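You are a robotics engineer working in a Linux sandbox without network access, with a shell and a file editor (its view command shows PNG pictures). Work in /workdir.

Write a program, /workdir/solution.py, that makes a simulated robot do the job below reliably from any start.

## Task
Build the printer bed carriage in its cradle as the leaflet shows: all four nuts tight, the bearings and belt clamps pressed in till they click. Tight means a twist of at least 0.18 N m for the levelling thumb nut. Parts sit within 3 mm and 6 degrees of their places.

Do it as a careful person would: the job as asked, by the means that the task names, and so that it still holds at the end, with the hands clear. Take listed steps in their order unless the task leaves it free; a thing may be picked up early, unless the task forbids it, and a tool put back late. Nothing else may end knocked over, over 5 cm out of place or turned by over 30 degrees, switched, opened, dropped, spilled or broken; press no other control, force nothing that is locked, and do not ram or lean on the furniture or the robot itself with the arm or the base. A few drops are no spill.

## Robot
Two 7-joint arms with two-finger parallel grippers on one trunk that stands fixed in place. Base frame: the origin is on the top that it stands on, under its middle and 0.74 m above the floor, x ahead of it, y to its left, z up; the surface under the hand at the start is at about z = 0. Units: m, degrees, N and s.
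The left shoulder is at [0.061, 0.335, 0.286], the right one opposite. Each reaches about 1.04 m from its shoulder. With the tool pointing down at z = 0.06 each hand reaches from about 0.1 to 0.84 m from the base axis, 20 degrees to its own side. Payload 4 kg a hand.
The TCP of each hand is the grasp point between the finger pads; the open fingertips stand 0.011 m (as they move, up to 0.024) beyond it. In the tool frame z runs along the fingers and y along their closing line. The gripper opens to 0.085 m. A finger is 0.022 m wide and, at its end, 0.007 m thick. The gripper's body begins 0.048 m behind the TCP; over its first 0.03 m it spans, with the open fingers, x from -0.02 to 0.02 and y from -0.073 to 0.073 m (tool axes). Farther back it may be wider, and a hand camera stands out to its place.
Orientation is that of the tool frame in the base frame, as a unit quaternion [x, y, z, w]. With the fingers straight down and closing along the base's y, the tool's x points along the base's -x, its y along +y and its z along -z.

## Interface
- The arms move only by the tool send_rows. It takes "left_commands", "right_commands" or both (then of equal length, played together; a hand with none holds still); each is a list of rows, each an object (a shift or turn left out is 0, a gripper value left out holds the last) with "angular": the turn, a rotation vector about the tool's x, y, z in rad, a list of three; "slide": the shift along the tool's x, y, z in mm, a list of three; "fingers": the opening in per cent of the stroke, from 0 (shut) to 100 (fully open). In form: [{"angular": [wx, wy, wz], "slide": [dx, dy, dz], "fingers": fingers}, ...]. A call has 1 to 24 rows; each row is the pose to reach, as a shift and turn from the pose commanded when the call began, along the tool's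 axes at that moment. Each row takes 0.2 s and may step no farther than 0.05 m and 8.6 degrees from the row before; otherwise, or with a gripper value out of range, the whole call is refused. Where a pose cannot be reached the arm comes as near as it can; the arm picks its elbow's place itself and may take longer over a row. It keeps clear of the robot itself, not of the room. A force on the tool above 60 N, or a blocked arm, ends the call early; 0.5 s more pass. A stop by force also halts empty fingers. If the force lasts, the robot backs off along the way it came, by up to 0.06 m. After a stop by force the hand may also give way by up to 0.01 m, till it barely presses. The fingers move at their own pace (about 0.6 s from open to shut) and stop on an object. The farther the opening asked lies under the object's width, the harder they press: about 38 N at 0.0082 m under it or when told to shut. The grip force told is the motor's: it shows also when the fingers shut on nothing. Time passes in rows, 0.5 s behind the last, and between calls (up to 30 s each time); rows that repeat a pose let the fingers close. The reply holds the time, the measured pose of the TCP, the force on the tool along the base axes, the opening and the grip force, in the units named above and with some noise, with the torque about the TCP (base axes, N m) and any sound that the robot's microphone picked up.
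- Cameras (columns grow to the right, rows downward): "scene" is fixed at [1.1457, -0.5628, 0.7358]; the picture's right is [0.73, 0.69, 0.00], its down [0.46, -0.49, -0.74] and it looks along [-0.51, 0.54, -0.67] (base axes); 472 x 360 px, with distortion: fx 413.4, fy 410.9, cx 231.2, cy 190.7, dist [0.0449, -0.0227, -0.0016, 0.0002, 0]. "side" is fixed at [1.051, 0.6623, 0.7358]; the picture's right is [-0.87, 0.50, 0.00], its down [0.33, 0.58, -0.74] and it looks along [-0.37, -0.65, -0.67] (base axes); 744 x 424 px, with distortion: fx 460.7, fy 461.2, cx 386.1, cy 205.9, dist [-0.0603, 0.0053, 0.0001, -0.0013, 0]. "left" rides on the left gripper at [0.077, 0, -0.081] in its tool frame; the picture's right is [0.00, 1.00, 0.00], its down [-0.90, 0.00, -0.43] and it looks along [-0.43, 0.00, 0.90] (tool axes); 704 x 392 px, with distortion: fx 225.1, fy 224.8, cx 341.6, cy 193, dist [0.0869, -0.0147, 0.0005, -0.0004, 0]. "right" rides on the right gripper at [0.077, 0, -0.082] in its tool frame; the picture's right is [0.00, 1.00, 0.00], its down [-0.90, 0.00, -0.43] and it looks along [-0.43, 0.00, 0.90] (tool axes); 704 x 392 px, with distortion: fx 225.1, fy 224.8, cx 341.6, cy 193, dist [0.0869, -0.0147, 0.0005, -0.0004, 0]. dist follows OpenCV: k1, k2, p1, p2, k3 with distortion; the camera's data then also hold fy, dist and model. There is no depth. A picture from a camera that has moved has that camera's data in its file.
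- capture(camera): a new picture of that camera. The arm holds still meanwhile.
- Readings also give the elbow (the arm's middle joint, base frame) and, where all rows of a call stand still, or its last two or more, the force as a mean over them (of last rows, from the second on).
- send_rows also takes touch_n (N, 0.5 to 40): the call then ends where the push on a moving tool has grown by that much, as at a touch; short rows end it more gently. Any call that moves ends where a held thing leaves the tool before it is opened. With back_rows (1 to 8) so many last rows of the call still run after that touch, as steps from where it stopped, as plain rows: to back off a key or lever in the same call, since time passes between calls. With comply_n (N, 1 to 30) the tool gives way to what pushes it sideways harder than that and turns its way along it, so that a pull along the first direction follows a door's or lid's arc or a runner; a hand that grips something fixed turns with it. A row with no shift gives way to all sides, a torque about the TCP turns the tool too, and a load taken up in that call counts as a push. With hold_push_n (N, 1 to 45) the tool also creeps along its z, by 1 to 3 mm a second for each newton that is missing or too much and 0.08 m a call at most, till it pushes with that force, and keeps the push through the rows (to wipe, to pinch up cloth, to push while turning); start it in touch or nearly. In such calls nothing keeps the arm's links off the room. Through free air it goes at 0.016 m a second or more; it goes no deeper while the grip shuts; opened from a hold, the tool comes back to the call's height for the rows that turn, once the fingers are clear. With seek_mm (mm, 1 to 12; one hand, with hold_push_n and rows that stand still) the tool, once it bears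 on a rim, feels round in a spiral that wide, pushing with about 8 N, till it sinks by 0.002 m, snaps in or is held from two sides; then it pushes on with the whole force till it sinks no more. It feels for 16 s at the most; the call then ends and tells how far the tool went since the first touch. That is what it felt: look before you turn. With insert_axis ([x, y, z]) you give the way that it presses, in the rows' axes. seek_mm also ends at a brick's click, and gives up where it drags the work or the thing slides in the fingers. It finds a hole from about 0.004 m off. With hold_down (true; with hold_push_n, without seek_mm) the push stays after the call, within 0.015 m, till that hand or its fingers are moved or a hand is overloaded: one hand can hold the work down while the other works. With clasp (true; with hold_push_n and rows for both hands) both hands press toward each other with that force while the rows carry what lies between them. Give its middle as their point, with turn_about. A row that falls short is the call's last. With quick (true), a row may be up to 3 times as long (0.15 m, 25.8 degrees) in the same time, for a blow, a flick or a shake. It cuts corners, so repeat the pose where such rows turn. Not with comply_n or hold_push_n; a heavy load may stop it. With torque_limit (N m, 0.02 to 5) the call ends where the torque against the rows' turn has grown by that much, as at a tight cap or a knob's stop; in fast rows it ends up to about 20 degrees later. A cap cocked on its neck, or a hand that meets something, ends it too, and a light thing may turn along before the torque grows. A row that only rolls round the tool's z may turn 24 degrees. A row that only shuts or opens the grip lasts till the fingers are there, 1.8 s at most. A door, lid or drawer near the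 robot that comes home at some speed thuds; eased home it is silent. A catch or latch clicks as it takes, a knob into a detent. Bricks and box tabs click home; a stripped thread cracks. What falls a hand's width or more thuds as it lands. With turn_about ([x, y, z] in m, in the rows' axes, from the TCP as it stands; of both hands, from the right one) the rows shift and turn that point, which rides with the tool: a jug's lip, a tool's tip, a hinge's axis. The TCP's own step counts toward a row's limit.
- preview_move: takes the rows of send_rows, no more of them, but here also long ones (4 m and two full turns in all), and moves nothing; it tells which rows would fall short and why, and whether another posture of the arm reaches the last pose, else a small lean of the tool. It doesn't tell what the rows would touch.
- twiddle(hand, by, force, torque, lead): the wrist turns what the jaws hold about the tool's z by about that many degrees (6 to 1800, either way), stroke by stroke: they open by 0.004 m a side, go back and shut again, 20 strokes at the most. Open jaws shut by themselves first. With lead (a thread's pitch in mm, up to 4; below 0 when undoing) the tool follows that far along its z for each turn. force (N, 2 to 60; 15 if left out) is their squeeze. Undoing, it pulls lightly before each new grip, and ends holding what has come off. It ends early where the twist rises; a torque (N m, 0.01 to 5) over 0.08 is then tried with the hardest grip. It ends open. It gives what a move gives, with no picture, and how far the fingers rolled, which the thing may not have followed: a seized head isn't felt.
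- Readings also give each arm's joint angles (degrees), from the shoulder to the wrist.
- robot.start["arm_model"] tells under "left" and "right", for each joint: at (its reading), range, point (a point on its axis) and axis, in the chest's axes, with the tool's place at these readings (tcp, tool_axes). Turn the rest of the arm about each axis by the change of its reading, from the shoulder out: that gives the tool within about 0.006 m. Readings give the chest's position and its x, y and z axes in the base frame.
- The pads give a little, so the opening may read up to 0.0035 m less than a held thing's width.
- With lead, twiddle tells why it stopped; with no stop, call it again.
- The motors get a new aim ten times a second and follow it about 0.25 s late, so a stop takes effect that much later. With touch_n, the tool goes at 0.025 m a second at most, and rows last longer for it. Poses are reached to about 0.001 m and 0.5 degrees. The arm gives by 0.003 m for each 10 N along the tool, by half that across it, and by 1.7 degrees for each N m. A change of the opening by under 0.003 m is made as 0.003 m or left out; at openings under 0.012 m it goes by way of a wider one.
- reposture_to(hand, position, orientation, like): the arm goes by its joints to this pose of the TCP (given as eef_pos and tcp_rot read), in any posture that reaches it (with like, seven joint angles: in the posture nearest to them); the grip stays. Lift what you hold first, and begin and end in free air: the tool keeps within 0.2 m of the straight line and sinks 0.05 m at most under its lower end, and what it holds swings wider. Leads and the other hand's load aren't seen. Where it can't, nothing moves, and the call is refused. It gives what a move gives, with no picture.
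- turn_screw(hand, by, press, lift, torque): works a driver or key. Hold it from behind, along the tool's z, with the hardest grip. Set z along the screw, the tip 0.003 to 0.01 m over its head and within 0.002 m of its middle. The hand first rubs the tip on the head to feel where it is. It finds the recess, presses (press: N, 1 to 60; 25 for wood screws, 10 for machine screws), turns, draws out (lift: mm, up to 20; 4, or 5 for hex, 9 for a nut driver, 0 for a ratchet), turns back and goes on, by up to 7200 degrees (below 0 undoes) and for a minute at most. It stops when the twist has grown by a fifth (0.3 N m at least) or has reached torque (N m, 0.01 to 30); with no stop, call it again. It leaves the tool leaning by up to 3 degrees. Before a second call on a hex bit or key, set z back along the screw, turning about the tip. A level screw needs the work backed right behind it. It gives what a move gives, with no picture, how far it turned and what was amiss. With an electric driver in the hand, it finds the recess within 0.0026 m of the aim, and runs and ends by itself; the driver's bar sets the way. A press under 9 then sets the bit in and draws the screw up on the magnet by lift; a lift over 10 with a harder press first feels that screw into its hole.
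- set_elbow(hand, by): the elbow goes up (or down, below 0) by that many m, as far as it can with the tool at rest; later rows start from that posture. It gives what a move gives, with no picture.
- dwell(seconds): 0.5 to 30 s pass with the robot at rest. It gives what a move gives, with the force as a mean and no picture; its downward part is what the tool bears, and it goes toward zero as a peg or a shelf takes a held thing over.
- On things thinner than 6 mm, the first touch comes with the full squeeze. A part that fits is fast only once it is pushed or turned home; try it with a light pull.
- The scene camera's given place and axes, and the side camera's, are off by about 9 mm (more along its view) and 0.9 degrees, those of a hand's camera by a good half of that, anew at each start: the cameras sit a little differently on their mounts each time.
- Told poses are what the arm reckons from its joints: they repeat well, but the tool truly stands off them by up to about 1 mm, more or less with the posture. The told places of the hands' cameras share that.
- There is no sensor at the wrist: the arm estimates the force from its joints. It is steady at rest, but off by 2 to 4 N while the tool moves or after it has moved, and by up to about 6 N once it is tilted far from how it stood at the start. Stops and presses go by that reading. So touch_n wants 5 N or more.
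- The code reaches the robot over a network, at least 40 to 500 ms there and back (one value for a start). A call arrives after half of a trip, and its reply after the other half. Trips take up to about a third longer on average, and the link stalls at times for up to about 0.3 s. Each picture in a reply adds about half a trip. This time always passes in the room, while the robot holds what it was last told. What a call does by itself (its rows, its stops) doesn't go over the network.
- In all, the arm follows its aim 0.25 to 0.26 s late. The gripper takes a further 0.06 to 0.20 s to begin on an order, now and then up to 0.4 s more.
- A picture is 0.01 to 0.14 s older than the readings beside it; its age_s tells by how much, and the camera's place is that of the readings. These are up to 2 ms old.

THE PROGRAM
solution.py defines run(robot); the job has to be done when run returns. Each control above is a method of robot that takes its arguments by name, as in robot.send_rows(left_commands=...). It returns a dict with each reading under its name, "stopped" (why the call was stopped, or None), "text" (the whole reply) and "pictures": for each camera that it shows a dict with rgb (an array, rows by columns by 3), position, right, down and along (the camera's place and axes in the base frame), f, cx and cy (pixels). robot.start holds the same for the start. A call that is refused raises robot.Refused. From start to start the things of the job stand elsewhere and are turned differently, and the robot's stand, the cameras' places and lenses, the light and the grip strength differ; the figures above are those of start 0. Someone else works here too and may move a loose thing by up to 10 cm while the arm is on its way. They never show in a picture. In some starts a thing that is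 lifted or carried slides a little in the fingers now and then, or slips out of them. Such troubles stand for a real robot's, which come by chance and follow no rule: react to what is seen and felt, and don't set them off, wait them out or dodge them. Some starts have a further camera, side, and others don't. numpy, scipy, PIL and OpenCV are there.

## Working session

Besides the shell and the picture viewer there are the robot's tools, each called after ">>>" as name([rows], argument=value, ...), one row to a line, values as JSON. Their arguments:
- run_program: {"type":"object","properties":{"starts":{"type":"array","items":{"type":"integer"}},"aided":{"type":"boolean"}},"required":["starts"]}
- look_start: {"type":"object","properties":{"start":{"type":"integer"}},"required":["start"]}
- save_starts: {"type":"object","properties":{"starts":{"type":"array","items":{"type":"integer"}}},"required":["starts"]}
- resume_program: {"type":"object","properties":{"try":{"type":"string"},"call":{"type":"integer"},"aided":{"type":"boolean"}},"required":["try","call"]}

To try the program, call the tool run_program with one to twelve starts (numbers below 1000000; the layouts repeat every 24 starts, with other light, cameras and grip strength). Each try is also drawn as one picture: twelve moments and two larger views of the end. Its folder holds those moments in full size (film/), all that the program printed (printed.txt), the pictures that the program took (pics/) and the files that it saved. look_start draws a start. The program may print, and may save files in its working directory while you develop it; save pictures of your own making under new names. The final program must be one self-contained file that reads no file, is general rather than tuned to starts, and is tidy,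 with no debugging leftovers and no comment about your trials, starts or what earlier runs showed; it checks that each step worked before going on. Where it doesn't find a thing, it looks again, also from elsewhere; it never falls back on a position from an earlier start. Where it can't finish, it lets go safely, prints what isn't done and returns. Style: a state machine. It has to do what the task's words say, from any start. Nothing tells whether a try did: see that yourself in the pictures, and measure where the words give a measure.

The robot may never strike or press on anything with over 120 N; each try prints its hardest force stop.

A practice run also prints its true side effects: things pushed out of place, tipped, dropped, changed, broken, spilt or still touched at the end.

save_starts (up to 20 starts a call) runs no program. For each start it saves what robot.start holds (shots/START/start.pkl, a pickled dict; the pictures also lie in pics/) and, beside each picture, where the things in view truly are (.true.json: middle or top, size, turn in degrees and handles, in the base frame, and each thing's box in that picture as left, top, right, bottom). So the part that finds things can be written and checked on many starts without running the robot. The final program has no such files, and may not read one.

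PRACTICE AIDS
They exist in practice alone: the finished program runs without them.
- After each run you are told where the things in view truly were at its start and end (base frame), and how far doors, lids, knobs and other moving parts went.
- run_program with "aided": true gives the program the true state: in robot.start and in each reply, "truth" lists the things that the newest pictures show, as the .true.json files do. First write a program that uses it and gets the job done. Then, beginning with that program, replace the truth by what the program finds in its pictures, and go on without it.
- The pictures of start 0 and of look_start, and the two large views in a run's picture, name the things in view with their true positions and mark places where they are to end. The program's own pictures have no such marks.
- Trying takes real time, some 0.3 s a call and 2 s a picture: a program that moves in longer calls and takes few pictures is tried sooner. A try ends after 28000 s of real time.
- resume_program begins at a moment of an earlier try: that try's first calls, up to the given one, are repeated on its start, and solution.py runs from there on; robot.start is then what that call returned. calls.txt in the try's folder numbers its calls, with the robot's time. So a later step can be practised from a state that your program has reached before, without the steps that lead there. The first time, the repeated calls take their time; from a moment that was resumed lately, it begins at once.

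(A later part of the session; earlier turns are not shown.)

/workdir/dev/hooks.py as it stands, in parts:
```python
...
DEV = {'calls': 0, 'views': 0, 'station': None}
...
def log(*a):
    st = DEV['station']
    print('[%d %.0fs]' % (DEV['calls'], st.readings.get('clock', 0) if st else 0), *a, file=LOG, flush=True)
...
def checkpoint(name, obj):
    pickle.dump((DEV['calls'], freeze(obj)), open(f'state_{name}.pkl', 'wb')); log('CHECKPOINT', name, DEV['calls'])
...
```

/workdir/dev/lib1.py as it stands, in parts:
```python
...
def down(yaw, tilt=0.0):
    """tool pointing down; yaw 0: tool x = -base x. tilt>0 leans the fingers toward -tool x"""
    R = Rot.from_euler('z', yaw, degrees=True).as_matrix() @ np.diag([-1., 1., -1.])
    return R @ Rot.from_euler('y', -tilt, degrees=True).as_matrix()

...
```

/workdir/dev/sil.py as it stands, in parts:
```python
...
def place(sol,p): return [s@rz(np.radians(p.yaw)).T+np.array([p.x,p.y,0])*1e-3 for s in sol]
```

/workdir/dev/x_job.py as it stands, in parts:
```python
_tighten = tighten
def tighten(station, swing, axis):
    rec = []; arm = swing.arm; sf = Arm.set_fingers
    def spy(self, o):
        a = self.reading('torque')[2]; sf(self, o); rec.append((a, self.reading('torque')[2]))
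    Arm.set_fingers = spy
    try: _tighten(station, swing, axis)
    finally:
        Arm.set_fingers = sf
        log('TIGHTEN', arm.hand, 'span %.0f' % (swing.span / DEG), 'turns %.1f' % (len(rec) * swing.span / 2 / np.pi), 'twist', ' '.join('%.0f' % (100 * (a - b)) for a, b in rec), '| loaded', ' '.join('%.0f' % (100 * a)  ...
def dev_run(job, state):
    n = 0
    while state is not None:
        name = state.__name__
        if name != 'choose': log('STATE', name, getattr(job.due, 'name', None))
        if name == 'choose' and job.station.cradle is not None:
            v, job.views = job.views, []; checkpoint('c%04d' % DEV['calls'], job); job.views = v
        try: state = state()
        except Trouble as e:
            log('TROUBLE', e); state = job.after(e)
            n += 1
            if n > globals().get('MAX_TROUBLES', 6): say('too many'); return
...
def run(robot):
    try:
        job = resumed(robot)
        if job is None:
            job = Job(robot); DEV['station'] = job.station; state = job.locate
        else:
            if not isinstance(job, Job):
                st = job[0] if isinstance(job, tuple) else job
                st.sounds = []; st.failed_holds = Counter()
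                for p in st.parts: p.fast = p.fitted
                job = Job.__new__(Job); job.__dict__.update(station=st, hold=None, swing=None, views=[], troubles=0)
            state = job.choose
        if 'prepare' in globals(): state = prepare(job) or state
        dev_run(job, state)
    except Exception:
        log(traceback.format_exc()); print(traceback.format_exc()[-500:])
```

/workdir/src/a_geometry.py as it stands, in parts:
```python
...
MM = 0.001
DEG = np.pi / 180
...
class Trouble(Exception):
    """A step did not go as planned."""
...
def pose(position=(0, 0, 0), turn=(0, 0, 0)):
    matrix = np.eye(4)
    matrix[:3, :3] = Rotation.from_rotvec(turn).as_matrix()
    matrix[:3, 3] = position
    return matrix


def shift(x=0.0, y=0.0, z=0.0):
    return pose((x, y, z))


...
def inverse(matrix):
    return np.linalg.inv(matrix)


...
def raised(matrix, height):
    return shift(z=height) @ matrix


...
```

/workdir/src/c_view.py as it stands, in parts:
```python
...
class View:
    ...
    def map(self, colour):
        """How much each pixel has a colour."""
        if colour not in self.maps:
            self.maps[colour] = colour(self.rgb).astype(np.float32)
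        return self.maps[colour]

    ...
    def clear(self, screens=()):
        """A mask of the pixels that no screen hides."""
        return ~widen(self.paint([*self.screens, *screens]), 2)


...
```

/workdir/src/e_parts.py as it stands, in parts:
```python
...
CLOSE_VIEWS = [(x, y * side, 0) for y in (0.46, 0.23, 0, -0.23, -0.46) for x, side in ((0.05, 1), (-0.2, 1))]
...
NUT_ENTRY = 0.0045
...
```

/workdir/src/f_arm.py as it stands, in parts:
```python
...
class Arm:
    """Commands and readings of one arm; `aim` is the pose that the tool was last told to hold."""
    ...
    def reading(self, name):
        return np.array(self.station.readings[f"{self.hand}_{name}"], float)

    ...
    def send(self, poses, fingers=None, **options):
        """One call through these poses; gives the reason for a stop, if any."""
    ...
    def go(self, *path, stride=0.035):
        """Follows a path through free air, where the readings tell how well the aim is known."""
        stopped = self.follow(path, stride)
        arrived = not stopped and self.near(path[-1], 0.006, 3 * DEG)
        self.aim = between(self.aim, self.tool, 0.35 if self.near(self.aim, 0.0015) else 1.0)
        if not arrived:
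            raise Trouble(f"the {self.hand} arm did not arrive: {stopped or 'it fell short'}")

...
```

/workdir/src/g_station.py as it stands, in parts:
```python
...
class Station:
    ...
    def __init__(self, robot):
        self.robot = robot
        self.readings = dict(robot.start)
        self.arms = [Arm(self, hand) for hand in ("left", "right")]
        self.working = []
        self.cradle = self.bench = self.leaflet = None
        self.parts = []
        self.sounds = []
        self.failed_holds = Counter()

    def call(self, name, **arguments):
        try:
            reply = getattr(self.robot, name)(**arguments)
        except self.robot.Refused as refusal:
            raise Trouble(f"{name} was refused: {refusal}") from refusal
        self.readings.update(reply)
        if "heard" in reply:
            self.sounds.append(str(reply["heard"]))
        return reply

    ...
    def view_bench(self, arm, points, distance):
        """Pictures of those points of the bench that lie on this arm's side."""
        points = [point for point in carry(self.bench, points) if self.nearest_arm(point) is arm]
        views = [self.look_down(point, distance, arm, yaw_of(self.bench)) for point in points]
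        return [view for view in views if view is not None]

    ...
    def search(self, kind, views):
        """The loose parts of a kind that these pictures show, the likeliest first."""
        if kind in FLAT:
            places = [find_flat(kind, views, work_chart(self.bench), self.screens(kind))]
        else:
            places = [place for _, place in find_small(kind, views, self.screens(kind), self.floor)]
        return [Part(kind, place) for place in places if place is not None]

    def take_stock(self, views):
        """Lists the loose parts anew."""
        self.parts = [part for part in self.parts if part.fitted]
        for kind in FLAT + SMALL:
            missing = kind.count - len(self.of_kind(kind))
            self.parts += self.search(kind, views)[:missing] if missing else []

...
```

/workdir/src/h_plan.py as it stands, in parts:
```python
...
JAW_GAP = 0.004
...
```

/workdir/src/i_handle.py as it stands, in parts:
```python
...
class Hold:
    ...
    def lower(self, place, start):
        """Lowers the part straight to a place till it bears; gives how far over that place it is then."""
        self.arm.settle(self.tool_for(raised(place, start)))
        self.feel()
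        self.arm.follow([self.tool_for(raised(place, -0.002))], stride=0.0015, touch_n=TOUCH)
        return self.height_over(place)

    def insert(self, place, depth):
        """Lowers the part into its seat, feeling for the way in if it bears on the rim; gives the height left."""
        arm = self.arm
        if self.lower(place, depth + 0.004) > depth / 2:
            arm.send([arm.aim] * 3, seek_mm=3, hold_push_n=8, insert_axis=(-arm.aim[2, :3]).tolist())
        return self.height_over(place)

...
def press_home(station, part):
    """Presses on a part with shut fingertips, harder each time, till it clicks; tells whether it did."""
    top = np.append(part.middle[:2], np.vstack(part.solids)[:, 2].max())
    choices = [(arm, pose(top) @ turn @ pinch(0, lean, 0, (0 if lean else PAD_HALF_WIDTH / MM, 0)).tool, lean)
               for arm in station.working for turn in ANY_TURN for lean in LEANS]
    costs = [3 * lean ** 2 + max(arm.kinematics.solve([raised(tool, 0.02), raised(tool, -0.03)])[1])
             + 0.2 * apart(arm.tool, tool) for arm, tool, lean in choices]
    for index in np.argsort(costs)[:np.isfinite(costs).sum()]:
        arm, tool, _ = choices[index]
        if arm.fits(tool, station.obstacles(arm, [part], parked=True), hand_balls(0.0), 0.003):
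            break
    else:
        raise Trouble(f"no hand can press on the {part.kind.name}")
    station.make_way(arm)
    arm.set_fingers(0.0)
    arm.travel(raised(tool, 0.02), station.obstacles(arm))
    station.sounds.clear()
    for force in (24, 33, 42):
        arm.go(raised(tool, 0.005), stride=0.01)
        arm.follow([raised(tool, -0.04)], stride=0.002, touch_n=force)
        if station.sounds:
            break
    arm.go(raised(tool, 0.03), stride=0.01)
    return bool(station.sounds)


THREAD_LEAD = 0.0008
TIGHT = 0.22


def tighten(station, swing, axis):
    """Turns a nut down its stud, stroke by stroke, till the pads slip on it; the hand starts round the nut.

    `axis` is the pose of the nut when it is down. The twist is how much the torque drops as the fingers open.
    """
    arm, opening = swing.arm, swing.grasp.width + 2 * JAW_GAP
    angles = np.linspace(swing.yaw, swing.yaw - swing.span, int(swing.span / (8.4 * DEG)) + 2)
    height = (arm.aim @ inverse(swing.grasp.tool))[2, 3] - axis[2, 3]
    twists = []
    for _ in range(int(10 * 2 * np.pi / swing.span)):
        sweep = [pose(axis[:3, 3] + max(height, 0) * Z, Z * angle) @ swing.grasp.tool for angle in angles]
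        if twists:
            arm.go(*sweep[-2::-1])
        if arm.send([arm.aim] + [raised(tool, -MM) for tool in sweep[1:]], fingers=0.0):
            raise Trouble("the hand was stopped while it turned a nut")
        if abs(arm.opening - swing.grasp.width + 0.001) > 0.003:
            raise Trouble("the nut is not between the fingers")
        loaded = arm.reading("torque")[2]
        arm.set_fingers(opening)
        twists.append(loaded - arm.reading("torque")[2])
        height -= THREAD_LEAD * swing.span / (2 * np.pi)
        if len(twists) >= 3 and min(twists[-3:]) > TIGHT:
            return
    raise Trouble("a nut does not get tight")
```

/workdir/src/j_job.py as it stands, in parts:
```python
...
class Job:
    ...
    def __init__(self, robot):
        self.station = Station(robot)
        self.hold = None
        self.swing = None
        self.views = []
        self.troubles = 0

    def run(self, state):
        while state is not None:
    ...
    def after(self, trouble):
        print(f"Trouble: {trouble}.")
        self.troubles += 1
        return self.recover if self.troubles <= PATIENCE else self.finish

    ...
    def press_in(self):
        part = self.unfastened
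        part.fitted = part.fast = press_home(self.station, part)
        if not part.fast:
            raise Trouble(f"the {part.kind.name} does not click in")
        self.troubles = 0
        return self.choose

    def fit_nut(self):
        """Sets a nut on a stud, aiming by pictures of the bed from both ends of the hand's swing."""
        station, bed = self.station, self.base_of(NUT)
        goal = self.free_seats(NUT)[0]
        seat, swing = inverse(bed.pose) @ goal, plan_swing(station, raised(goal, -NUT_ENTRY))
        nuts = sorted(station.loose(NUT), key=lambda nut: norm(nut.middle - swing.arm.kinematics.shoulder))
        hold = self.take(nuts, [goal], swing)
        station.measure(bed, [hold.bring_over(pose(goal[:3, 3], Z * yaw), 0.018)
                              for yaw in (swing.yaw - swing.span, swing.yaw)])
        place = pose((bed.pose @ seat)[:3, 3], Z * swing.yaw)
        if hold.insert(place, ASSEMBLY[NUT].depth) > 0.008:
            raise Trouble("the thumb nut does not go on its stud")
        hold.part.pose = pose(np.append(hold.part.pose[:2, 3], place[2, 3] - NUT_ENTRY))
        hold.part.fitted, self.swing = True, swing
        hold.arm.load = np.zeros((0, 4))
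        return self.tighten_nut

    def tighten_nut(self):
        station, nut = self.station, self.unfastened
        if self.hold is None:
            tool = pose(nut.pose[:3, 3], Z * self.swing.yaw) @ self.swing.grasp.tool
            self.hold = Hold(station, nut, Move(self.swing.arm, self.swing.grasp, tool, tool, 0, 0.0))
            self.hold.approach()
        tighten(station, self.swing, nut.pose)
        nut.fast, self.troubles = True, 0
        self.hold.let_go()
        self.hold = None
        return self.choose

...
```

```bash
cd /workdir && python3 - <<'EOF'
def sub(f,a,b,n=1):
    s=open(f).read(); assert s.count(a)>=1,(f,a); open(f,'w').write(s.replace(a,b) if n==0 else s.replace(a,b,n))
f='src/c_view.py'
sub(f,'''        """How much each pixel has a colour."""
        if colour not in self.maps:
            self.maps[colour] = colour(self.rgb).astype(np.float32)
        return self.maps[colour]''','''        """How much each pixel has a colour; the last two maps are kept."""
        if colour not in self.maps:
            self.maps = dict([*list(self.maps.items())[-1:], (colour, colour(self.rgb).astype(np.float32))])
        return self.maps[colour]''')
f='src/i_handle.py'
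s=open(f).read()
s=s[:s.index('THREAD_LEAD')]+'''THREAD_LEAD = 0.0008
TIGHT = 0.2
NUT_SQUEEZE = 33


def tighten(swing, axis):
    """Turns a nut down its stud, stroke by stroke, till the pads slip on it; the hand starts round the nut.

    `axis` is the pose of the nut when it is down. The twist is how much the torque drops as the fingers open.
    """
    arm, width = swing.arm, swing.grasp.width
    angles = np.linspace(swing.yaw, swing.yaw - swing.span, int(swing.span / (8.2 * DEG)) + 2)
    height = (arm.aim @ inverse(swing.grasp.tool))[2, 3] - axis[2, 3]
    bite, twists = 0.007, []
    for _ in range(int(11 * 2 * np.pi / swing.span)):
        sweep = [pose(axis[:3, 3] + max(height, 0) * Z, Z * angle) @ swing.grasp.tool for angle in angles]
        stroke = [raised(tool, -MM) for tool in sweep[1:] + 4 * sweep[-1:]]
        if arm.send(sweep[::-1] if twists else sweep[:1]) or arm.send([arm.aim, *stroke], fingers=width - bite):
            raise Trouble("the hand was stopped while it turned a nut")
        if abs(arm.opening - width + 0.001) > 0.003:
            raise Trouble("the nut is not between the fingers")
        bite = np.clip(bite * NUT_SQUEEZE / max(arm.reading("grasp_force"), 1), 0.004, 0.012)
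        loaded = arm.reading("torque")[2]
        arm.send([arm.aim] * 5, fingers=width + 2 * JAW_GAP)
        twists.append(loaded - arm.reading("torque")[2])
        height -= THREAD_LEAD * swing.span / (2 * np.pi)
        if len(twists) >= 3 and np.median(twists[-3:]) > TIGHT:
            return
    raise Trouble("a nut does not get tight")
'''
open(f,'w').write(s)
sub(f,'''    station.sounds.clear()
    for force in (24, 33, 42):''','''    for force in (24, 32, 40):''')
sub(f,'''        if station.sounds:
            break
    arm.go(raised(tool, 0.03), stride=0.01)
    return bool(station.sounds)''','''        if station.clicked:
            break
    arm.go(raised(tool, 0.03), stride=0.01)''')
sub(f,'''till it clicks; tells whether it did."""''','''till it clicks."""''')
sub(f,'''        arm = self.arm
        if self.lower(place, depth + 0.004)''','''        arm, self.station.clicked = self.arm, False
        if self.lower(place, depth + 0.004)''')
f='src/g_station.py'
sub(f,'self.sounds = []','self.clicked = False')
sub(f,'''        if "heard" in reply:
            self.sounds.append(str(reply["heard"]))
''','''        self.clicked |= any(sound in str(reply.get("heard")) for sound in ("snap", "click"))
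''')
f='src/j_job.py'
sub(f,'''        part.fitted = part.fast = press_home(self.station, part)
''','''        if not self.station.clicked:
            press_home(self.station, part)
        part.fitted = part.fast = self.station.clicked
''')
sub(f,'tighten(station, self.swing, nut.pose)','tighten(self.swing, nut.pose)')
sub(f,'''pose(np.append(hold.part.pose[:2, 3], place[2, 3] - NUT_ENTRY))''','''shift(*(hold.part.pose + place)[:2, 3] / 2, place[2, 3] - NUT_ENTRY)''')
sub(f,'        self.views = []\n        self.troubles','        self.troubles')
sub(f,'''        self.views = []
        for arm in station.working:
            self.views += station.view_bench(arm, CLOSE_VIEWS, 0.24)
        station.take_stock(self.views)''','''        station.take_stock([view for arm in station.working for view in station.view_bench(arm, CLOSE_VIEWS, 0.24)])''')
sub(f,'self.views','views',0)
f='dev/x_job.py'
s=open(f).read()
s='''_tighten = tighten
def tighten(swing, axis):
    rec = []; arm = swing.arm; sf = Arm.send
    def spy(self, poses, fingers=None, **k):
        a = self.reading('torque')[2], self.reading('grasp_force'); r = sf(self, poses, fingers, **k)
        if len(poses) == 5: rec.append((*a, self.reading('torque')[2]))
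        return r
    Arm.send = spy
    try: _tighten(swing, axis)
    finally:
        Arm.send = sf
        log('TIGHTEN', arm.hand, 'span %.0f' % (swing.span / DEG), 'turns %.1f' % (len(rec) * swing.span / 2 / np.pi), 'g%.0f' % (rec[-1][1] if rec else 0), 'twist', ' '.join('%.0f' % (100 * (a - b)) for a, g, b in rec), '| loaded', ' '.join('%.0f' % (100 * a) for a, g, b in rec))
'''+s[s.index('def dev_run'):]
s=s.replace("v, job.views = job.views, []; checkpoint('c%04d' % DEV['calls'], job); job.views = v","checkpoint('c%04d' % DEV['calls'], job)")
s=s.replace("st.sounds = []","st.clicked = False")
s=s.replace("        dev_run(job, state)\n","        dev_run(job, state)\n        import resource; log('END', 'rss', resource.getrusage(0).ru_maxrss // 1024, 'cpu %.0f' % time.process_time())\n")
s=s.replace("log('TROUBLE', e); state = job.after(e)","log('TROUBLE', e); state = quiet(job.after, e)")
s+='''
def quiet(f, *a):
    import contextlib
    with contextlib.redirect_stdout(io.StringIO()): return f(*a)
'''
open(f,'w').write(s)
EOF
cat > dev/sum.py <<'EOF'
# sum.py run-prefix [-v]
import glob,sys,re
for d in sorted(glob.glob(f'/workdir/runs/{sys.argv[1]}*'),key=lambda d:int(d.split('start')[1])):
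    try: L=open(d+'/log.txt').read().split('\n')
    except Exception: print(d,'no log'); continue
    ins=[l.split('INSERT ')[1].split(' off')[0].split() for l in L if 'INSERT' in l]
    g=[int(m) for l in L for m in re.findall(r' g(\d+) ',l)]
    print('==',d.split('/')[-1],L[-2][:60] if len(L)>1 else '','| grip',max(g or [0]),'| moves',sum('PLAN' in l for l in L),'seeks',sum("'seek_mm'" in l for l in L))
    print('   ins',' '.join(i[-2][:2]+i[-1] for i in ins),'| nuts',' '.join(re.search(r'turns (\S+)',l).group(1)+'/'+l.split(' |')[0].split()[-1] for l in L if 'TIGHTEN' in l))
    for l in L:
        if 'TROUBLE' in l or 'Error' in l or ('heard' in l and 'snap' not in l): print('   ',l[:20] if 'heard' in l else '', l[l.index('heard'):][:60] if 'heard' in l else l[:130])
EOF
python3 dev/build.py hooks.py x_job.py
```

```text
1850 lines
```

>>> run_program(starts=[1,2,3,4,5,6,7,8], aided=true)

```text
start 1: the program ran to its end; ended at 2344 s after 997 calls; force stops 0; side effects: none; picture: runs/020_start1/film.png
truly, at the start (base frame, m): heated bed middle [0.749, -0.397, 0.017], turned -1.0 degrees; levelling spring middle [0.525, -0.349, 0.01], turned 124.0 degrees; levelling spring middle [0.624, -0.308, 0.01], turned 102.0 degrees; levelling spring middle [0.449, -0.33, 0.01], turned 16.0 degrees; levelling spring middle [0.732, -0.532, 0.01], turned -65.0 degrees; carriage plate middle [0.819, 0.166, 0.009], turned 90.0 degrees; levelling thumb nut middle [0.604, -0.142, 0.007], turned 63.0 degrees; levelling thumb nut middle [0.689, 0.094, 0.007], turned -45.0 degrees; levelling thumb nut middle [0.56, -0.047, 0.007], turned 29.0 degrees; levelling thumb nut middle [0.691, 0.344, 0.007], turned 138.0 degrees; linear bearing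 middle [0.54, -0.119, 0.008], turned 161.0 degrees; belt clamp middle [0.47, -0.15, 0.008], turned 128.0 degrees; linear bearing middle [0.689, -0.142, 0.018], turned 142.0 degrees; belt clamp middle [0.676, 0.174, 0.008], turned -43.0 degrees; bearing rest middle [0.555, -0.295, 0.006], turned 90.0 degrees; leaflet middle [0.334, -0.075, 0.133], turned 90.0 degrees
truly, at the end (base frame, m): heated bed middle [0.74, -0.08, 0.027], turned 89.0 degrees; levelling spring middle [0.803, 0.005, 0.023], turned 153.0 degrees; levelling spring middle [0.677, -0.164, 0.023], turned 26.0 degrees; levelling spring middle [0.802, -0.165, 0.023], turned 119.0 degrees; levelling spring middle [0.678, 0.005, 0.023], turned -78.0 degrees; carriage plate middle [0.74, -0.08, 0.042], turned 89.0 degrees; levelling thumb nut middle [0.802, -0.166, 0.043], turned -2.0 degrees; levelling thumb nut middle [0.676, -0.165, 0.043], turned -54.0 degrees; levelling thumb nut middle [0.678, 0.005, 0.043], turned -5.0 degrees; levelling thumb nut middle [0.804, 0.004, 0.043], turned 38.0 degrees; linear bearing middle [0.696, -0.079, 0.048], turned -91.0 degrees; belt clamp middle [0.47, -0.15, 0.008], turned 128.0 degrees; linear bearing middle [0.54, 0.08, 0.008], turned -180.0 degrees; belt clamp middle [0.676, 0.174, 0.008], turned -43.0 degrees; leaflet middle [0.334, -0.075, 0.133], turned 90.0 degrees; small stock carton middle [0.31, 0.32, 0.045], turned 90.0 degrees
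too many

start 2: the program ran to its end; ended at 2363 s after 981 calls; force stops 0; side effects: none; picture: runs/020_start2/film.png
truly, at the start (base frame, m): heated bed middle [0.686, -0.161, 0.017], turned 92.0 degrees; levelling spring middle [0.58, -0.115, 0.01], turned 68.0 degrees; levelling spring middle [0.371, -0.213, 0.01], turned 155.0 degrees; levelling spring middle [0.543, -0.146, 0.01], turned 163.0 degrees; levelling spring middle [0.523, -0.014, 0.01], turned 179.0 degrees; carriage plate middle [0.709, 0.357, 0.009], turned -6.0 degrees; levelling thumb nut middle [0.553, 0.25, 0.007], turned -105.0 degrees; levelling thumb nut middle [0.663, 0.222, 0.007], turned -166.0 degrees; levelling thumb nut middle [0.513, 0.386, 0.007], turned -122.0 degrees; levelling thumb nut middle [0.452, 0.451, 0.007], turned 102.0 degrees; linear bearing middle [0.487, 0.276, 0.008], turned -166.0 degrees; belt clamp middle [0.714, 0.209, 0.008], turned 64.0 degrees; linear bearing middle [0.488, 0.17, 0.008], turned 46.0 degrees; belt clamp middle [0.549, 0.448, 0.008], turned -47.0 degrees; bearing rest middle [0.455, -0.145, 0.006], turned 90.0 degrees; leaflet middle [0.265, 0.083, 0.133], turned 86.0 degrees
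truly, at the end (base frame, m): heated bed middle [0.64, 0.069, 0.027], turned 90.0 degrees; levelling spring middle [0.578, -0.016, 0.023], turned 9.0 degrees; levelling spring middle [0.704, -0.015, 0.023], turned 97.0 degrees; levelling spring middle [0.703, 0.155, 0.023], turned 71.0 degrees; levelling spring middle [0.577, 0.154, 0.023], turned 93.0 degrees; carriage plate middle [0.64, 0.07, 0.042], turned 90.0 degrees; levelling thumb nut middle [0.703, -0.015, 0.043], turned -123.0 degrees; levelling thumb nut middle [0.577, -0.016, 0.043], turned 127.0 degrees; levelling thumb nut middle [0.703, 0.155, 0.043], turned 140.0 degrees; levelling thumb nut middle [0.577, 0.154, 0.043], turned -8.0 degrees; linear bearing middle [0.684, 0.07, 0.048], turned 90.0 degrees; belt clamp middle [0.64, 0.093, 0.047], turned -90.0 degrees; linear bearing middle [0.596, 0.07, 0.048], turned -90.0 degrees; belt clamp middle [0.64, 0.047, 0.047], turned -90.0 degrees; small stock carton middle [0.21, 0.47, 0.045], turned 90.0 degrees; small stock carton middle [0.21, 0.71, 0.045], turned 87.0 degrees
The bed carriage is built.

start 3: the program ran to its end; ended at 1026 s after 518 calls; force stops 0; side effects: none; picture: runs/020_start3/film.png
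truly, at the start (base frame, m): heated bed middle [0.762, -0.301, 0.017], turned 99.0 degrees; levelling spring middle [0.499, -0.328, 0.01], turned -110.0 degrees; levelling spring middle [0.747, -0.162, 0.01], turned -67.0 degrees; levelling spring middle [0.533, -0.013, 0.01], turned 179.0 degrees; levelling spring middle [0.584, 0.035, 0.01], turned 130.0 degrees; carriage plate middle [0.722, 0.193, 0.009], turned -7.0 degrees; levelling thumb nut middle [0.465, -0.11, 0.007], turned 132.0 degrees; levelling thumb nut middle [0.806, 0.002, 0.007], turned 175.0 degrees; levelling thumb nut middle [0.487, -0.002, 0.007], turned 95.0 degrees; levelling thumb nut middle [0.792, 0.343, 0.007], turned -63.0 degrees; linear bearing middle [0.604, -0.305, 0.008], turned 104.0 degrees; belt clamp middle [0.515, 0.218, 0.008], turned -78.0 degrees; linear bearing middle [0.575, -0.121, 0.008], turned 91.0 degrees; belt clamp middle [0.447, 0.347, 0.008], turned -88.0 degrees; bearing rest middle [0.505, -0.245, 0.006], turned 90.0 degrees; leaflet middle [0.292, -0.027, 0.133], turned 89.0 degrees
truly, at the end (base frame, m): heated bed middle [0.689, -0.031, 0.027], turned 90.0 degrees; levelling spring middle [0.627, -0.116, 0.023], turned 175.0 degrees; levelling spring middle [0.751, -0.116, 0.023], turned -175.0 degrees; levelling spring middle [0.627, 0.054, 0.023], turned 84.0 degrees; levelling spring middle [0.753, 0.055, 0.023], turned 85.0 degrees; carriage plate middle [0.722, 0.193, 0.009], turned -7.0 degrees; levelling thumb nut middle [0.465, -0.11, 0.007], turned 132.0 degrees; levelling thumb nut middle [0.806, 0.002, 0.007], turned 175.0 degrees; levelling thumb nut middle [0.487, -0.002, 0.007], turned 95.0 degrees; levelling thumb nut middle [0.792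, 0.343, 0.007], turned -63.0 degrees; linear bearing middle [0.604, -0.305, 0.008], turned 104.0 degrees; belt clamp middle [0.515, 0.218, 0.008], turned -78.0 degrees; linear bearing middle [0.575, -0.121, 0.008], turned 91.0 degrees; belt clamp middle [0.447, 0.347, 0.008], turned -88.0 degrees; bearing rest middle [0.505, -0.245, 0.006], turned 90.0 degrees; small stock carton middle [0.26, 0.61, 0.045], turned 87.0 degrees
too many

start 4: the program ran to its end; ended at 2420 s after 976 calls; force stops 0; side effects: none; picture: runs/020_start4/film.png
truly, at the start (base frame, m): heated bed middle [0.782, -0.268, 0.017], turned 91.0 degrees; levelling spring middle [0.663, -0.301, 0.01], turned 173.0 degrees; levelling spring middle [0.646, -0.339, 0.01], turned 139.0 degrees; levelling spring middle [0.587, 0.04, 0.01], turned -173.0 degrees; levelling spring middle [0.561, 0.125, 0.01], turned -142.0 degrees; carriage plate middle [0.776, 0.22, 0.009], turned 73.0 degrees; levelling thumb nut middle [0.611, 0.291, 0.007], turned 121.0 degrees; levelling thumb nut middle [0.504, 0.213, 0.007], turned -160.0 degrees; levelling thumb nut middle [0.518, 0.049, 0.007], turned 111.0 degrees; levelling thumb nut middle [0.58, 0.229, 0.007], turned -164.0 degrees; linear bearing middle [0.554, -0.01, 0.008], turned 87.0 degrees; belt clamp middle [0.468, 0.353, 0.008], turned -130.0 degrees; linear bearing middle [0.538, -0.153, 0.008], turned -19.0 degrees; belt clamp middle [0.645, 0.182, 0.008], turned -157.0 degrees; leaflet middle [0.346, -0.073, 0.133], turned 87.0 degrees; bearing rest middle [0.555, -0.245, 0.006], turned 90.0 degrees
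truly, at the end (base frame, m): heated bed middle [0.74, -0.03, 0.027], turned 89.0 degrees; levelling spring middle [0.802, -0.115, 0.023], turned 98.0 degrees; levelling spring middle [0.675, -0.114, 0.023], turned 63.0 degrees; levelling spring middle [0.805, 0.054, 0.023], turned 127.0 degrees; levelling spring middle [0.678, 0.057, 0.023], turned 127.0 degrees; carriage plate middle [0.74, -0.03, 0.042], turned 89.0 degrees; levelling thumb nut middle [0.676, -0.114, 0.043], turned 100.0 degrees; levelling thumb nut middle [0.678, 0.056, 0.043], turned -88.0 degrees; levelling thumb nut middle [0.802, -0.116, 0.043], turned -2.0 degrees; levelling thumb nut middle [0.804, 0.054, 0.043], turned 155.0 degrees; linear bearing middle [0.696, -0.029, 0.048], turned 89.0 degrees; belt clamp middle [0.468, 0.353, 0.008], turned -130.0 degrees; linear bearing middle [0.538, -0.153, 0.008], turned -19.0 degrees; belt clamp middle [0.645, 0.182, 0.008], turned -157.0 degrees; bearing rest middle [0.555, -0.245, 0.006], turned 90.0 degrees; leaflet middle [0.346, -0.073, 0.133], turned 87.0 degrees
too many

start 5: the program ran to its end; ended at 2781 s after 1094 calls; force stops 0; side effects: none; picture: runs/020_start5/film.png
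truly, at the start (base frame, m): heated bed middle [0.764, -0.263, 0.017], turned -15.0 degrees; levelling spring middle [0.55, -0.013, 0.01], turned -81.0 degrees; levelling spring middle [0.567, -0.18, 0.01], turned -28.0 degrees; levelling spring middle [0.616, -0.18, 0.01], turned 70.0 degrees; levelling spring middle [0.684, -0.433, 0.01], turned 9.0 degrees; carriage plate middle [0.72, 0.32, 0.009], turned 92.0 degrees; levelling thumb nut middle [0.587, 0.336, 0.007], turned 155.0 degrees; levelling thumb nut middle [0.555, 0.054, 0.007], turned 14.0 degrees; levelling thumb nut middle [0.448, 0.226, 0.007], turned -4.0 degrees; levelling thumb nut middle [0.483, 0.281, 0.007], turned -93.0 degrees; linear bearing middle [0.743, -0.013, 0.018], turned -173.0 degrees; belt clamp middle [0.642, 0.177, 0.008], turned 166.0 degrees; linear bearing middle [0.527, -0.31, 0.008], turned -178.0 degrees; belt clamp middle [0.725, 0.133, 0.008], turned 168.0 degrees; leaflet middle [0.39, -0.072, 0.133], turned 89.0 degrees; bearing rest middle [0.555, -0.245, 0.006], turned 90.0 degrees
truly, at the end (base frame, m): heated bed middle [0.74, -0.03, 0.027], turned -91.0 degrees; levelling spring middle [0.678, 0.055, 0.023], turned -169.0 degrees; levelling spring middle [0.805, 0.054, 0.023], turned -60.0 degrees; levelling spring middle [0.676, -0.115, 0.023], turned -1.0 degrees; levelling spring middle [0.802, -0.116, 0.023], turned -52.0 degrees; carriage plate middle [0.741, -0.031, 0.042], turned 89.0 degrees; levelling thumb nut middle [0.676, -0.114, 0.043], turned 74.0 degrees; levelling thumb nut middle [0.802, -0.116, 0.043], turned -67.0 degrees; levelling thumb nut middle [0.678, 0.056, 0.043], turned -74.0 degrees; levelling thumb nut middle [0.804,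 0.054, 0.043], turned 140.0 degrees; linear bearing middle [0.561, 0.211, 0.008], turned -135.0 degrees; belt clamp middle [0.642, 0.177, 0.008], turned 166.0 degrees; linear bearing middle [0.697, -0.03, 0.048], turned 89.0 degrees; belt clamp middle [0.725, 0.133, 0.008], turned 168.0 degrees; leaflet middle [0.39, -0.072, 0.133], turned 89.0 degrees; small stock carton middle [0.31, 0.37, 0.045], turned 90.0 degrees
too many

start 6: the program ran to its end; ended at 749 s after 315 calls; force stops 0; side effects: none; picture: runs/020_start6/film.png
truly, at the start (base frame, m): heated bed middle [0.709, -0.235, 0.017], turned -74.0 degrees; levelling spring middle [0.527, -0.005, 0.01], turned -104.0 degrees; levelling spring middle [0.541, -0.344, 0.01], turned -17.0 degrees; levelling spring middle [0.562, -0.13, 0.01], turned 104.0 degrees; levelling spring middle [0.826, 0.019, 0.01], turned -42.0 degrees; carriage plate middle [0.663, 0.359, 0.009], turned 67.0 degrees; levelling thumb nut middle [0.53, 0.185, 0.007], turned -73.0 degrees; levelling thumb nut middle [0.771, 0.171, 0.007], turned -45.0 degrees; levelling thumb nut middle [0.441, 0.43, 0.007], turned -106.0 degrees; levelling thumb nut middle [0.485, 0.115, 0.007], turned -118.0 degrees; linear bearing middle [0.679, 0.035, 0.018], turned -116.0 degrees; belt clamp middle [0.476, 0.217, 0.008], turned 8.0 degrees; linear bearing middle [0.477, -0.025, 0.008], turned -168.0 degrees; belt clamp middle [0.515, 0.347, 0.008], turned 4.0 degrees; leaflet middle [0.303, 0.006, 0.133], turned 88.0 degrees; bearing rest middle [0.505, -0.195, 0.006], turned 90.0 degrees
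truly, at the end (base frame, m): heated bed middle [0.709, -0.235, 0.017], turned -74.0 degrees; levelling spring middle [0.527, -0.005, 0.01], turned -104.0 degrees; levelling spring middle [0.541, -0.344, 0.01], turned -17.0 degrees; levelling spring middle [0.562, -0.13, 0.01], turned 104.0 degrees; levelling spring middle [0.826, 0.019, 0.01], turned -42.0 degrees; carriage plate middle [0.663, 0.359, 0.009], turned 67.0 degrees; levelling thumb nut middle [0.53, 0.185, 0.007], turned -73.0 degrees; levelling thumb nut middle [0.771, 0.171, 0.007], turned -45.0 degrees; levelling thumb nut middle [0.441, 0.43, 0.007], turned -106.0 degrees; levelling thumb nut middle [0.485, 0.115, 0.007], turned -118.0 degrees; linear bearing middle [0.663, 0.042, 0.018], turned -116.0 degrees; belt clamp middle [0.476, 0.217, 0.008], turned 8.0 degrees; linear bearing middle [0.477, -0.025, 0.008], turned -168.0 degrees; belt clamp middle [0.515, 0.347, 0.008], turned 4.0 degrees; bearing rest middle [0.505, -0.195, 0.006], turned 90.0 degrees; small stock carton middle [0.26, 0.66, 0.045], turned 87.0 degrees
too many

start 7: the program ran to its end; ended at 1225 s after 532 calls; force stops 0; side effects: none; picture: runs/020_start7/film.png
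truly, at the start (base frame, m): heated bed middle [0.331, -0.945, 0.017], turned 129.0 degrees; levelling spring middle [0.084, -0.903, 0.01], turned -117.0 degrees; levelling spring middle [0.061, -0.565, 0.01], turned 77.0 degrees; levelling spring middle [0.265, -0.744, 0.01], turned -19.0 degrees; levelling spring middle [0.173, -0.743, 0.01], turned 169.0 degrees; carriage plate middle [0.335, -0.322, 0.009], turned -99.0 degrees; levelling thumb nut middle [0.186, -0.375, 0.007], turned -93.0 degrees; levelling thumb nut middle [0.121, -0.219, 0.007], turned -25.0 degrees; levelling thumb nut middle [0.259, -0.153, 0.007], turned 145.0 degrees; levelling thumb nut middle [0.151, -0.104, 0.007], turned -162.0 degrees; linear bearing middle [0.292, -0.685, 0.017], turned 111.0 degrees; belt clamp middle [0.411, -0.572, 0.008], turned 1.0 degrees; linear bearing middle [0.165, -0.868, 0.008], turned -108.0 degrees; belt clamp middle [0.11, -0.47, 0.008], turned -84.0 degrees; bearing rest middle [0.105, -0.795, 0.006], turned 90.0 degrees; leaflet middle [-0.09, -0.696, 0.133], turned 86.0 degrees
truly, at the end (base frame, m): heated bed middle [0.29, -0.58, 0.027], turned 89.0 degrees; levelling spring middle [0.229, -0.495, 0.023], turned -161.0 degrees; levelling spring middle [0.353, -0.666, 0.023], turned 94.0 degrees; levelling spring middle [0.226, -0.664, 0.023], turned -110.0 degrees; levelling spring middle [0.354, -0.496, 0.023], turned 78.0 degrees; carriage plate middle [0.291, -0.579, 0.042], turned -91.0 degrees; levelling thumb nut middle [0.352, -0.666, 0.043], turned -143.0 degrees; levelling thumb nut middle [0.121, -0.219, 0.007], turned -25.0 degrees; levelling thumb nut middle [0.259, -0.153, 0.007], turned 145.0 degrees; levelling thumb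 nut middle [0.151, -0.104, 0.007], turned -162.0 degrees; linear bearing middle [0.13, -1.0, 0.008], turned -1.0 degrees; belt clamp middle [0.411, -0.572, 0.008], turned 1.0 degrees; linear bearing middle [0.165, -0.868, 0.008], turned -108.0 degrees; belt clamp middle [0.11, -0.47, 0.008], turned -84.0 degrees; bearing rest middle [0.105, -0.795, 0.006], turned 90.0 degrees; leaflet middle [-0.09, -0.696, 0.133], turned 86.0 degrees
too many

start 8: the program ran to its end; ended at 2473 s after 1027 calls; force stops 0; side effects: none; picture: runs/020_start8/film.png
truly, at the start (base frame, m): heated bed middle [0.637, -0.24, 0.017], turned 20.0 degrees; levelling spring middle [0.688, -0.378, 0.01], turned -65.0 degrees; levelling spring middle [0.458, -0.101, 0.01], turned -175.0 degrees; levelling spring middle [0.491, -0.25, 0.01], turned -165.0 degrees; levelling spring middle [0.318, -0.26, 0.01], turned 100.0 degrees; carriage plate middle [0.618, 0.352, 0.009], turned 82.0 degrees; levelling thumb nut middle [0.407, 0.231, 0.007], turned -93.0 degrees; levelling thumb nut middle [0.524, -0.038, 0.007], turned 67.0 degrees; levelling thumb nut middle [0.516, 0.126, 0.007], turned 17.0 degrees; levelling thumb nut middle [0.506, 0.2, 0.007], turned -68.0 degrees; linear bearing middle [0.406, -0.243, 0.008], turned 138.0 degrees; belt clamp middle [0.4, 0.107, 0.008], turned 74.0 degrees; linear bearing middle [0.437, -0.005, 0.008], turned 110.0 degrees; belt clamp middle [0.753, 0.14, 0.008], turned -28.0 degrees; bearing rest middle [0.455, -0.195, 0.006], turned 90.0 degrees; leaflet middle [0.25, 0.046, 0.133], turned 92.0 degrees
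truly, at the end (base frame, m): heated bed middle [0.639, 0.021, 0.027], turned 90.0 degrees; levelling spring middle [0.577, 0.105, 0.023], turned -110.0 degrees; levelling spring middle [0.704, 0.105, 0.023], turned 91.0 degrees; levelling spring middle [0.577, -0.064, 0.023], turned 33.0 degrees; levelling spring middle [0.702, -0.066, 0.023], turned -139.0 degrees; carriage plate middle [0.64, 0.02, 0.042], turned -90.0 degrees; levelling thumb nut middle [0.576, 0.106, 0.043], turned -103.0 degrees; levelling thumb nut middle [0.702, -0.065, 0.043], turned 91.0 degrees; levelling thumb nut middle [0.576, -0.064, 0.043], turned -77.0 degrees; levelling thumb nut middle [0.702, 0.105, 0.043], turned 27.0 degrees; linear bearing middle [0.596, 0.02, 0.048], turned 90.0 degrees; belt clamp middle [0.64, 0.043, 0.047], turned 89.0 degrees; linear bearing middle [0.684, 0.02, 0.048], turned -90.0 degrees; belt clamp middle [0.64, -0.003, 0.047], turned 90.0 degrees; small stock carton middle [0.21, 0.66, 0.045], turned 87.0 degrees; small stock carton middle [0.21, 0.42, 0.045], turned 90.0 degrees
The bed carriage is built.
```

```bash
cd /workdir; python3 dev/sum.py 020
```

```text
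== 020_start1 [997 2344s] END rss 236 cpu 37 | grip 38 | moves 14 seeks 0
   ins be-0.4 sp0.1 sp-0.0 sp-0.2 sp0.0 pl1.6 nu-0.3 nu0.2 nu0.2 nu-0.2 be0.9 | nuts 6.8/26 10.7/32 6.3/25 8.3/22
     [271 466s] TROUBLE the thumb nut is not where it should be
     [867 2034s] TROUBLE no hand can take the linear bearing to its place
     [893 2097s] TROUBLE no hand can take the linear bearing to its place
     [919 2159s] TROUBLE no hand can take the linear bearing to its place
     [945 2220s] TROUBLE no hand can take the linear bearing to its place
     [971 2282s] TROUBLE no hand can take the linear bearing to its place
     [997 2344s] TROUBLE no hand can take the linear bearing to its place
== 020_start2 [981 2363s] END rss 255 cpu 36 | grip 40 | moves 19 seeks 1
   ins be0.3 sp0.1 sp-0.1 sp-0.1 sp-0.2 pl0.3 nu-0.0 nu-0.0 nu0.1 nu-0.0 be1.7 be-0.3 cl1.1 cl1.0 | nuts 6.7/30 6.7/22 9.3/32 8.0/28
     [636 1629s] TROUBLE the linear bearing is not where it should be
     [667 1702s] TROUBLE the linear bearing is not where it should be
     [885 2155s] TROUBLE the fingers met something beside the belt clamp
== 020_start3 [518 1026s] END rss 224 cpu 60 | grip 38 | moves 6 seeks 1
   ins be0.3 sp-0.1 sp0.1 sp19.7 sp0.0 sp0.2 | nuts 
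     [136 254s] TROUBLE the levelling spring is not where it should be
     [174 335s] TROUBLE the levelling spring does not go in
     [304 569s] TROUBLE no levelling spring is in sight
     [358 683s] TROUBLE no levelling spring is in sight
     [412 798s] TROUBLE no levelling spring is in sight
     [465 912s] TROUBLE no levelling spring is in sight
     [518 1026s] TROUBLE no levelling spring is in sight
== 020_start4 [976 2420s] END rss 239 cpu 36 | grip 37 | moves 12 seeks 0
   ins be0.2 sp-0.0 sp-0.3 sp0.1 sp0.4 pl1.0 nu0.4 nu0.6 nu1.2 nu-0.0 be2.1 | nuts 6.7/27 7.3/25 6.5/27 9.7/48
     [781 1946s] TROUBLE no hand can take the linear bearing to its place
     [806 2011s] TROUBLE no hand can take the linear bearing to its place
     [832 2077s] TROUBLE no hand can take the linear bearing to its place
     [857 2143s] TROUBLE no hand can take the linear bearing to its place
     [923 2284s] TROUBLE no hand can take the linear bearing to its place
     [950 2353s] TROUBLE no hand can take the linear bearing to its place
     [976 2420s] TROUBLE no hand can take the linear bearing to its place
== 020_start5 [1094 2781s] END rss 232 cpu 38 | grip 29 | moves 13 seeks 0
   ins be-0.3 sp-0.3 sp-0.4 sp-0.1 sp-0.5 pl0.7 nu0.1 nu0.0 nu0.0 nu0.3 be-0.2 | nuts 6.5/32 11.0/9 3.7/23 6.8/30 11.0/9 5.0/28
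     [498 1184s] TROUBLE a nut does not get tight
     [869 2198s] TROUBLE a nut does not get tight
     [994 2524s] TROUBLE no hand can take the linear bearing to its place
     [1019 2589s] TROUBLE no hand can take the linear bearing to its place
     [1044 2653s] TROUBLE no hand can take the linear bearing to its place
     [1069 2717s] TROUBLE no hand can take the linear bearing to its place
     [1094 2781s] TROUBLE no hand can take the linear bearing to its place
== 020_start6 [315 748s] END rss 168 cpu 39 | grip 28 | moves 7 seeks 0
   ins  | nuts 
     [75 179s] TROUBLE the linear bearing is not where it should be
     [115 272s] TROUBLE the fingers missed the linear bearing
     [156 371s] TROUBLE the fingers missed the linear bearing
     [198 473s] TROUBLE the fingers missed the linear bearing
     [231 551s] TROUBLE the linear bearing is not where it should be
     [270 643s] TROUBLE the fingers missed the linear bearing
     [315 748s] TROUBLE the fingers missed the linear bearing
== 020_start7 [532 1224s] END rss 202 cpu 32 | grip 35 | moves 16 seeks 0
   ins be-0.2 sp0.0 sp-0.2 sp-0.3 sp0.0 pl0.3 nu0.2 | nuts 8.3/23
     [160 336s] TROUBLE the levelling spring is not where it should be
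     [271 549s] TROUBLE the right arm has no clear way
     [447 1032s] TROUBLE the right arm has no clear way
     [475 1087s] TROUBLE the right arm has no clear way
     [494 1133s] TROUBLE the right arm has no clear way
     [513 1179s] TROUBLE the right arm has no clear way
     [532 1224s] TROUBLE the right arm has no clear way
== 020_start8 [1027 2473s] END rss 229 cpu 33 | grip 36 | moves 18 seeks 2
   ins be-0.1 sp-0.0 sp-0.1 sp-0.0 sp-0.1 pl0.9 nu-0.6 nu-0.0 nu-0.2 nu0.1 be0.1 be-0.1 cl0.9 cl1.5 | nuts 7.7/40 8.0/22 7.3/44 11.0/2 6.3/40
     [207 354s] TROUBLE the carriage plate is not where it should be
     [681 1708s] TROUBLE a nut does not get tight
```

```bash
cd /workdir && grep -h TIGHTEN runs/020_start{1,4,5,8}/log.txt | sed 's/| loaded.*//' | cut -c1-260
```

```text
[398 807s] TIGHTEN right span 90 turns 6.8 g33 twist -12 7 -14 3 12 4 11 -2 -1 11 -1 -15 -2 -4 -19 0 -2 -11 6 1 7 5 -2 1 21 -1 26 
[530 1208s] TIGHTEN left span 120 turns 10.7 g33 twist 2 0 0 -2 7 -5 -5 3 -4 5 1 2 -4 -3 -3 -2 2 -1 13 13 23 -2 14 15 9 12 14 14 14 30 17 32 
[677 1563s] TIGHTEN left span 60 turns 6.3 g36 twist 2 2 5 -11 -5 -11 -7 -1 5 2 0 3 13 -2 7 8 -1 -1 -8 6 7 1 -6 4 -6 3 -10 5 -6 3 5 1 -13 8 7 -7 42 25 
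[810 1912s] TIGHTEN right span 120 turns 8.3 g34 twist 14 4 0 1 4 4 9 11 -6 -6 -7 3 -2 -2 -1 -3 7 4 -3 -9 4 12 10 27 22 
[384 825s] TIGHTEN right span 60 turns 6.7 g32 twist 4 3 -1 16 16 -8 -2 -3 1 12 17 -1 7 -11 -8 20 -9 1 -7 5 6 0 -4 -1 -14 2 10 8 13 10 -17 -20 -18 -1 -1 2 14 31 7 27 
[480 1124s] TIGHTEN left span 120 turns 7.3 g32 twist -5 4 -3 -6 -2 5 3 3 16 1 11 -12 5 11 4 0 3 5 10 19 27 25 
[623 1502s] TIGHTEN left span 60 turns 6.5 g31 twist -6 -3 6 6 1 2 0 -3 -11 -4 -8 0 -5 16 8 -2 3 1 -17 15 5 -1 -10 -5 -9 13 4 -3 1 7 0 0 -9 11 -4 8 31 13 27 
[770 1919s] TIGHTEN right span 120 turns 9.7 g35 twist -11 -13 -4 4 -16 -7 -7 -9 -2 7 -4 10 -7 -6 -10 3 1 6 12 5 11 17 19 15 19 11 21 11 48 
[364 767s] TIGHTEN right span 90 turns 6.5 g27 twist 13 4 4 -4 -8 -17 6 -18 -8 5 -2 2 -2 -2 -1 -17 16 -13 15 -10 12 4 14 11 23 32 
[498 1184s] TIGHTEN left span 120 turns 11.0 g27 twist -1 7 4 2 11 8 1 1 6 -3 -13 1 -3 -5 -3 9 8 -3 18 17 15 32 -1 12 3 12 -6 10 2 -8 28 3 9 
[556 1352s] TIGHTEN left span 120 turns 3.7 g27 twist -3 20 15 2 27 12 20 14 29 17 23 
[712 1747s] TIGHTEN left span 60 turns 6.8 g28 twist 1 -6 13 -7 -5 -3 1 6 -4 2 -1 2 -1 -11 3 -5 -11 11 -3 -15 16 9 -7 -2 -5 5 10 0 -5 -7 18 11 2 -3 -2 18 12 2 23 10 30 
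[869 2198s] TIGHTEN right span 120 turns 11.0 g28 twist -4 2 6 4 -3 3 5 -11 -8 7 -1 -7 -10 7 4 -2 -10 -18 17 22 11 7 -1 11 10 16 0 -10 2 3 15 5 9 
[940 2412s] TIGHTEN right span 120 turns 5.0 g28 twist 0 15 15 7 10 -2 16 8 22 14 20 12 18 27 28 
[356 737s] TIGHTEN right span 120 turns 7.7 g33 twist -2 23 4 0 5 -21 -1 14 -14 -1 14 -1 4 4 -4 -21 -10 14 -24 3 16 29 40 
[460 1044s] TIGHTEN left span 120 turns 8.0 g31 twist 4 -8 -3 3 1 6 -3 -6 -3 3 -4 -3 6 -6 -17 0 1 4 -10 9 14 19 25 22 
[554 1316s] TIGHTEN left span 120 turns 7.3 g34 twist -1 6 -5 -10 -11 -1 -3 3 -9 12 5 3 -23 -6 22 -7 10 -6 7 7 33 44 
[681 1708s] TIGHTEN left span 120 turns 11.0 g35 twist 0 -5 -1 11 -7 4 6 -26 -10 -3 -14 -8 0 3 12 9 -1 3 12 13 22 17 12 7 6 5 1 5 -3 1 14 13 2 
[769 1966s] TIGHTEN left span 120 turns 6.3 g32 twist -9 -1 -3 9 14 22 1 6 16 22 9 10 17 26 11 17 4 28 40 
```

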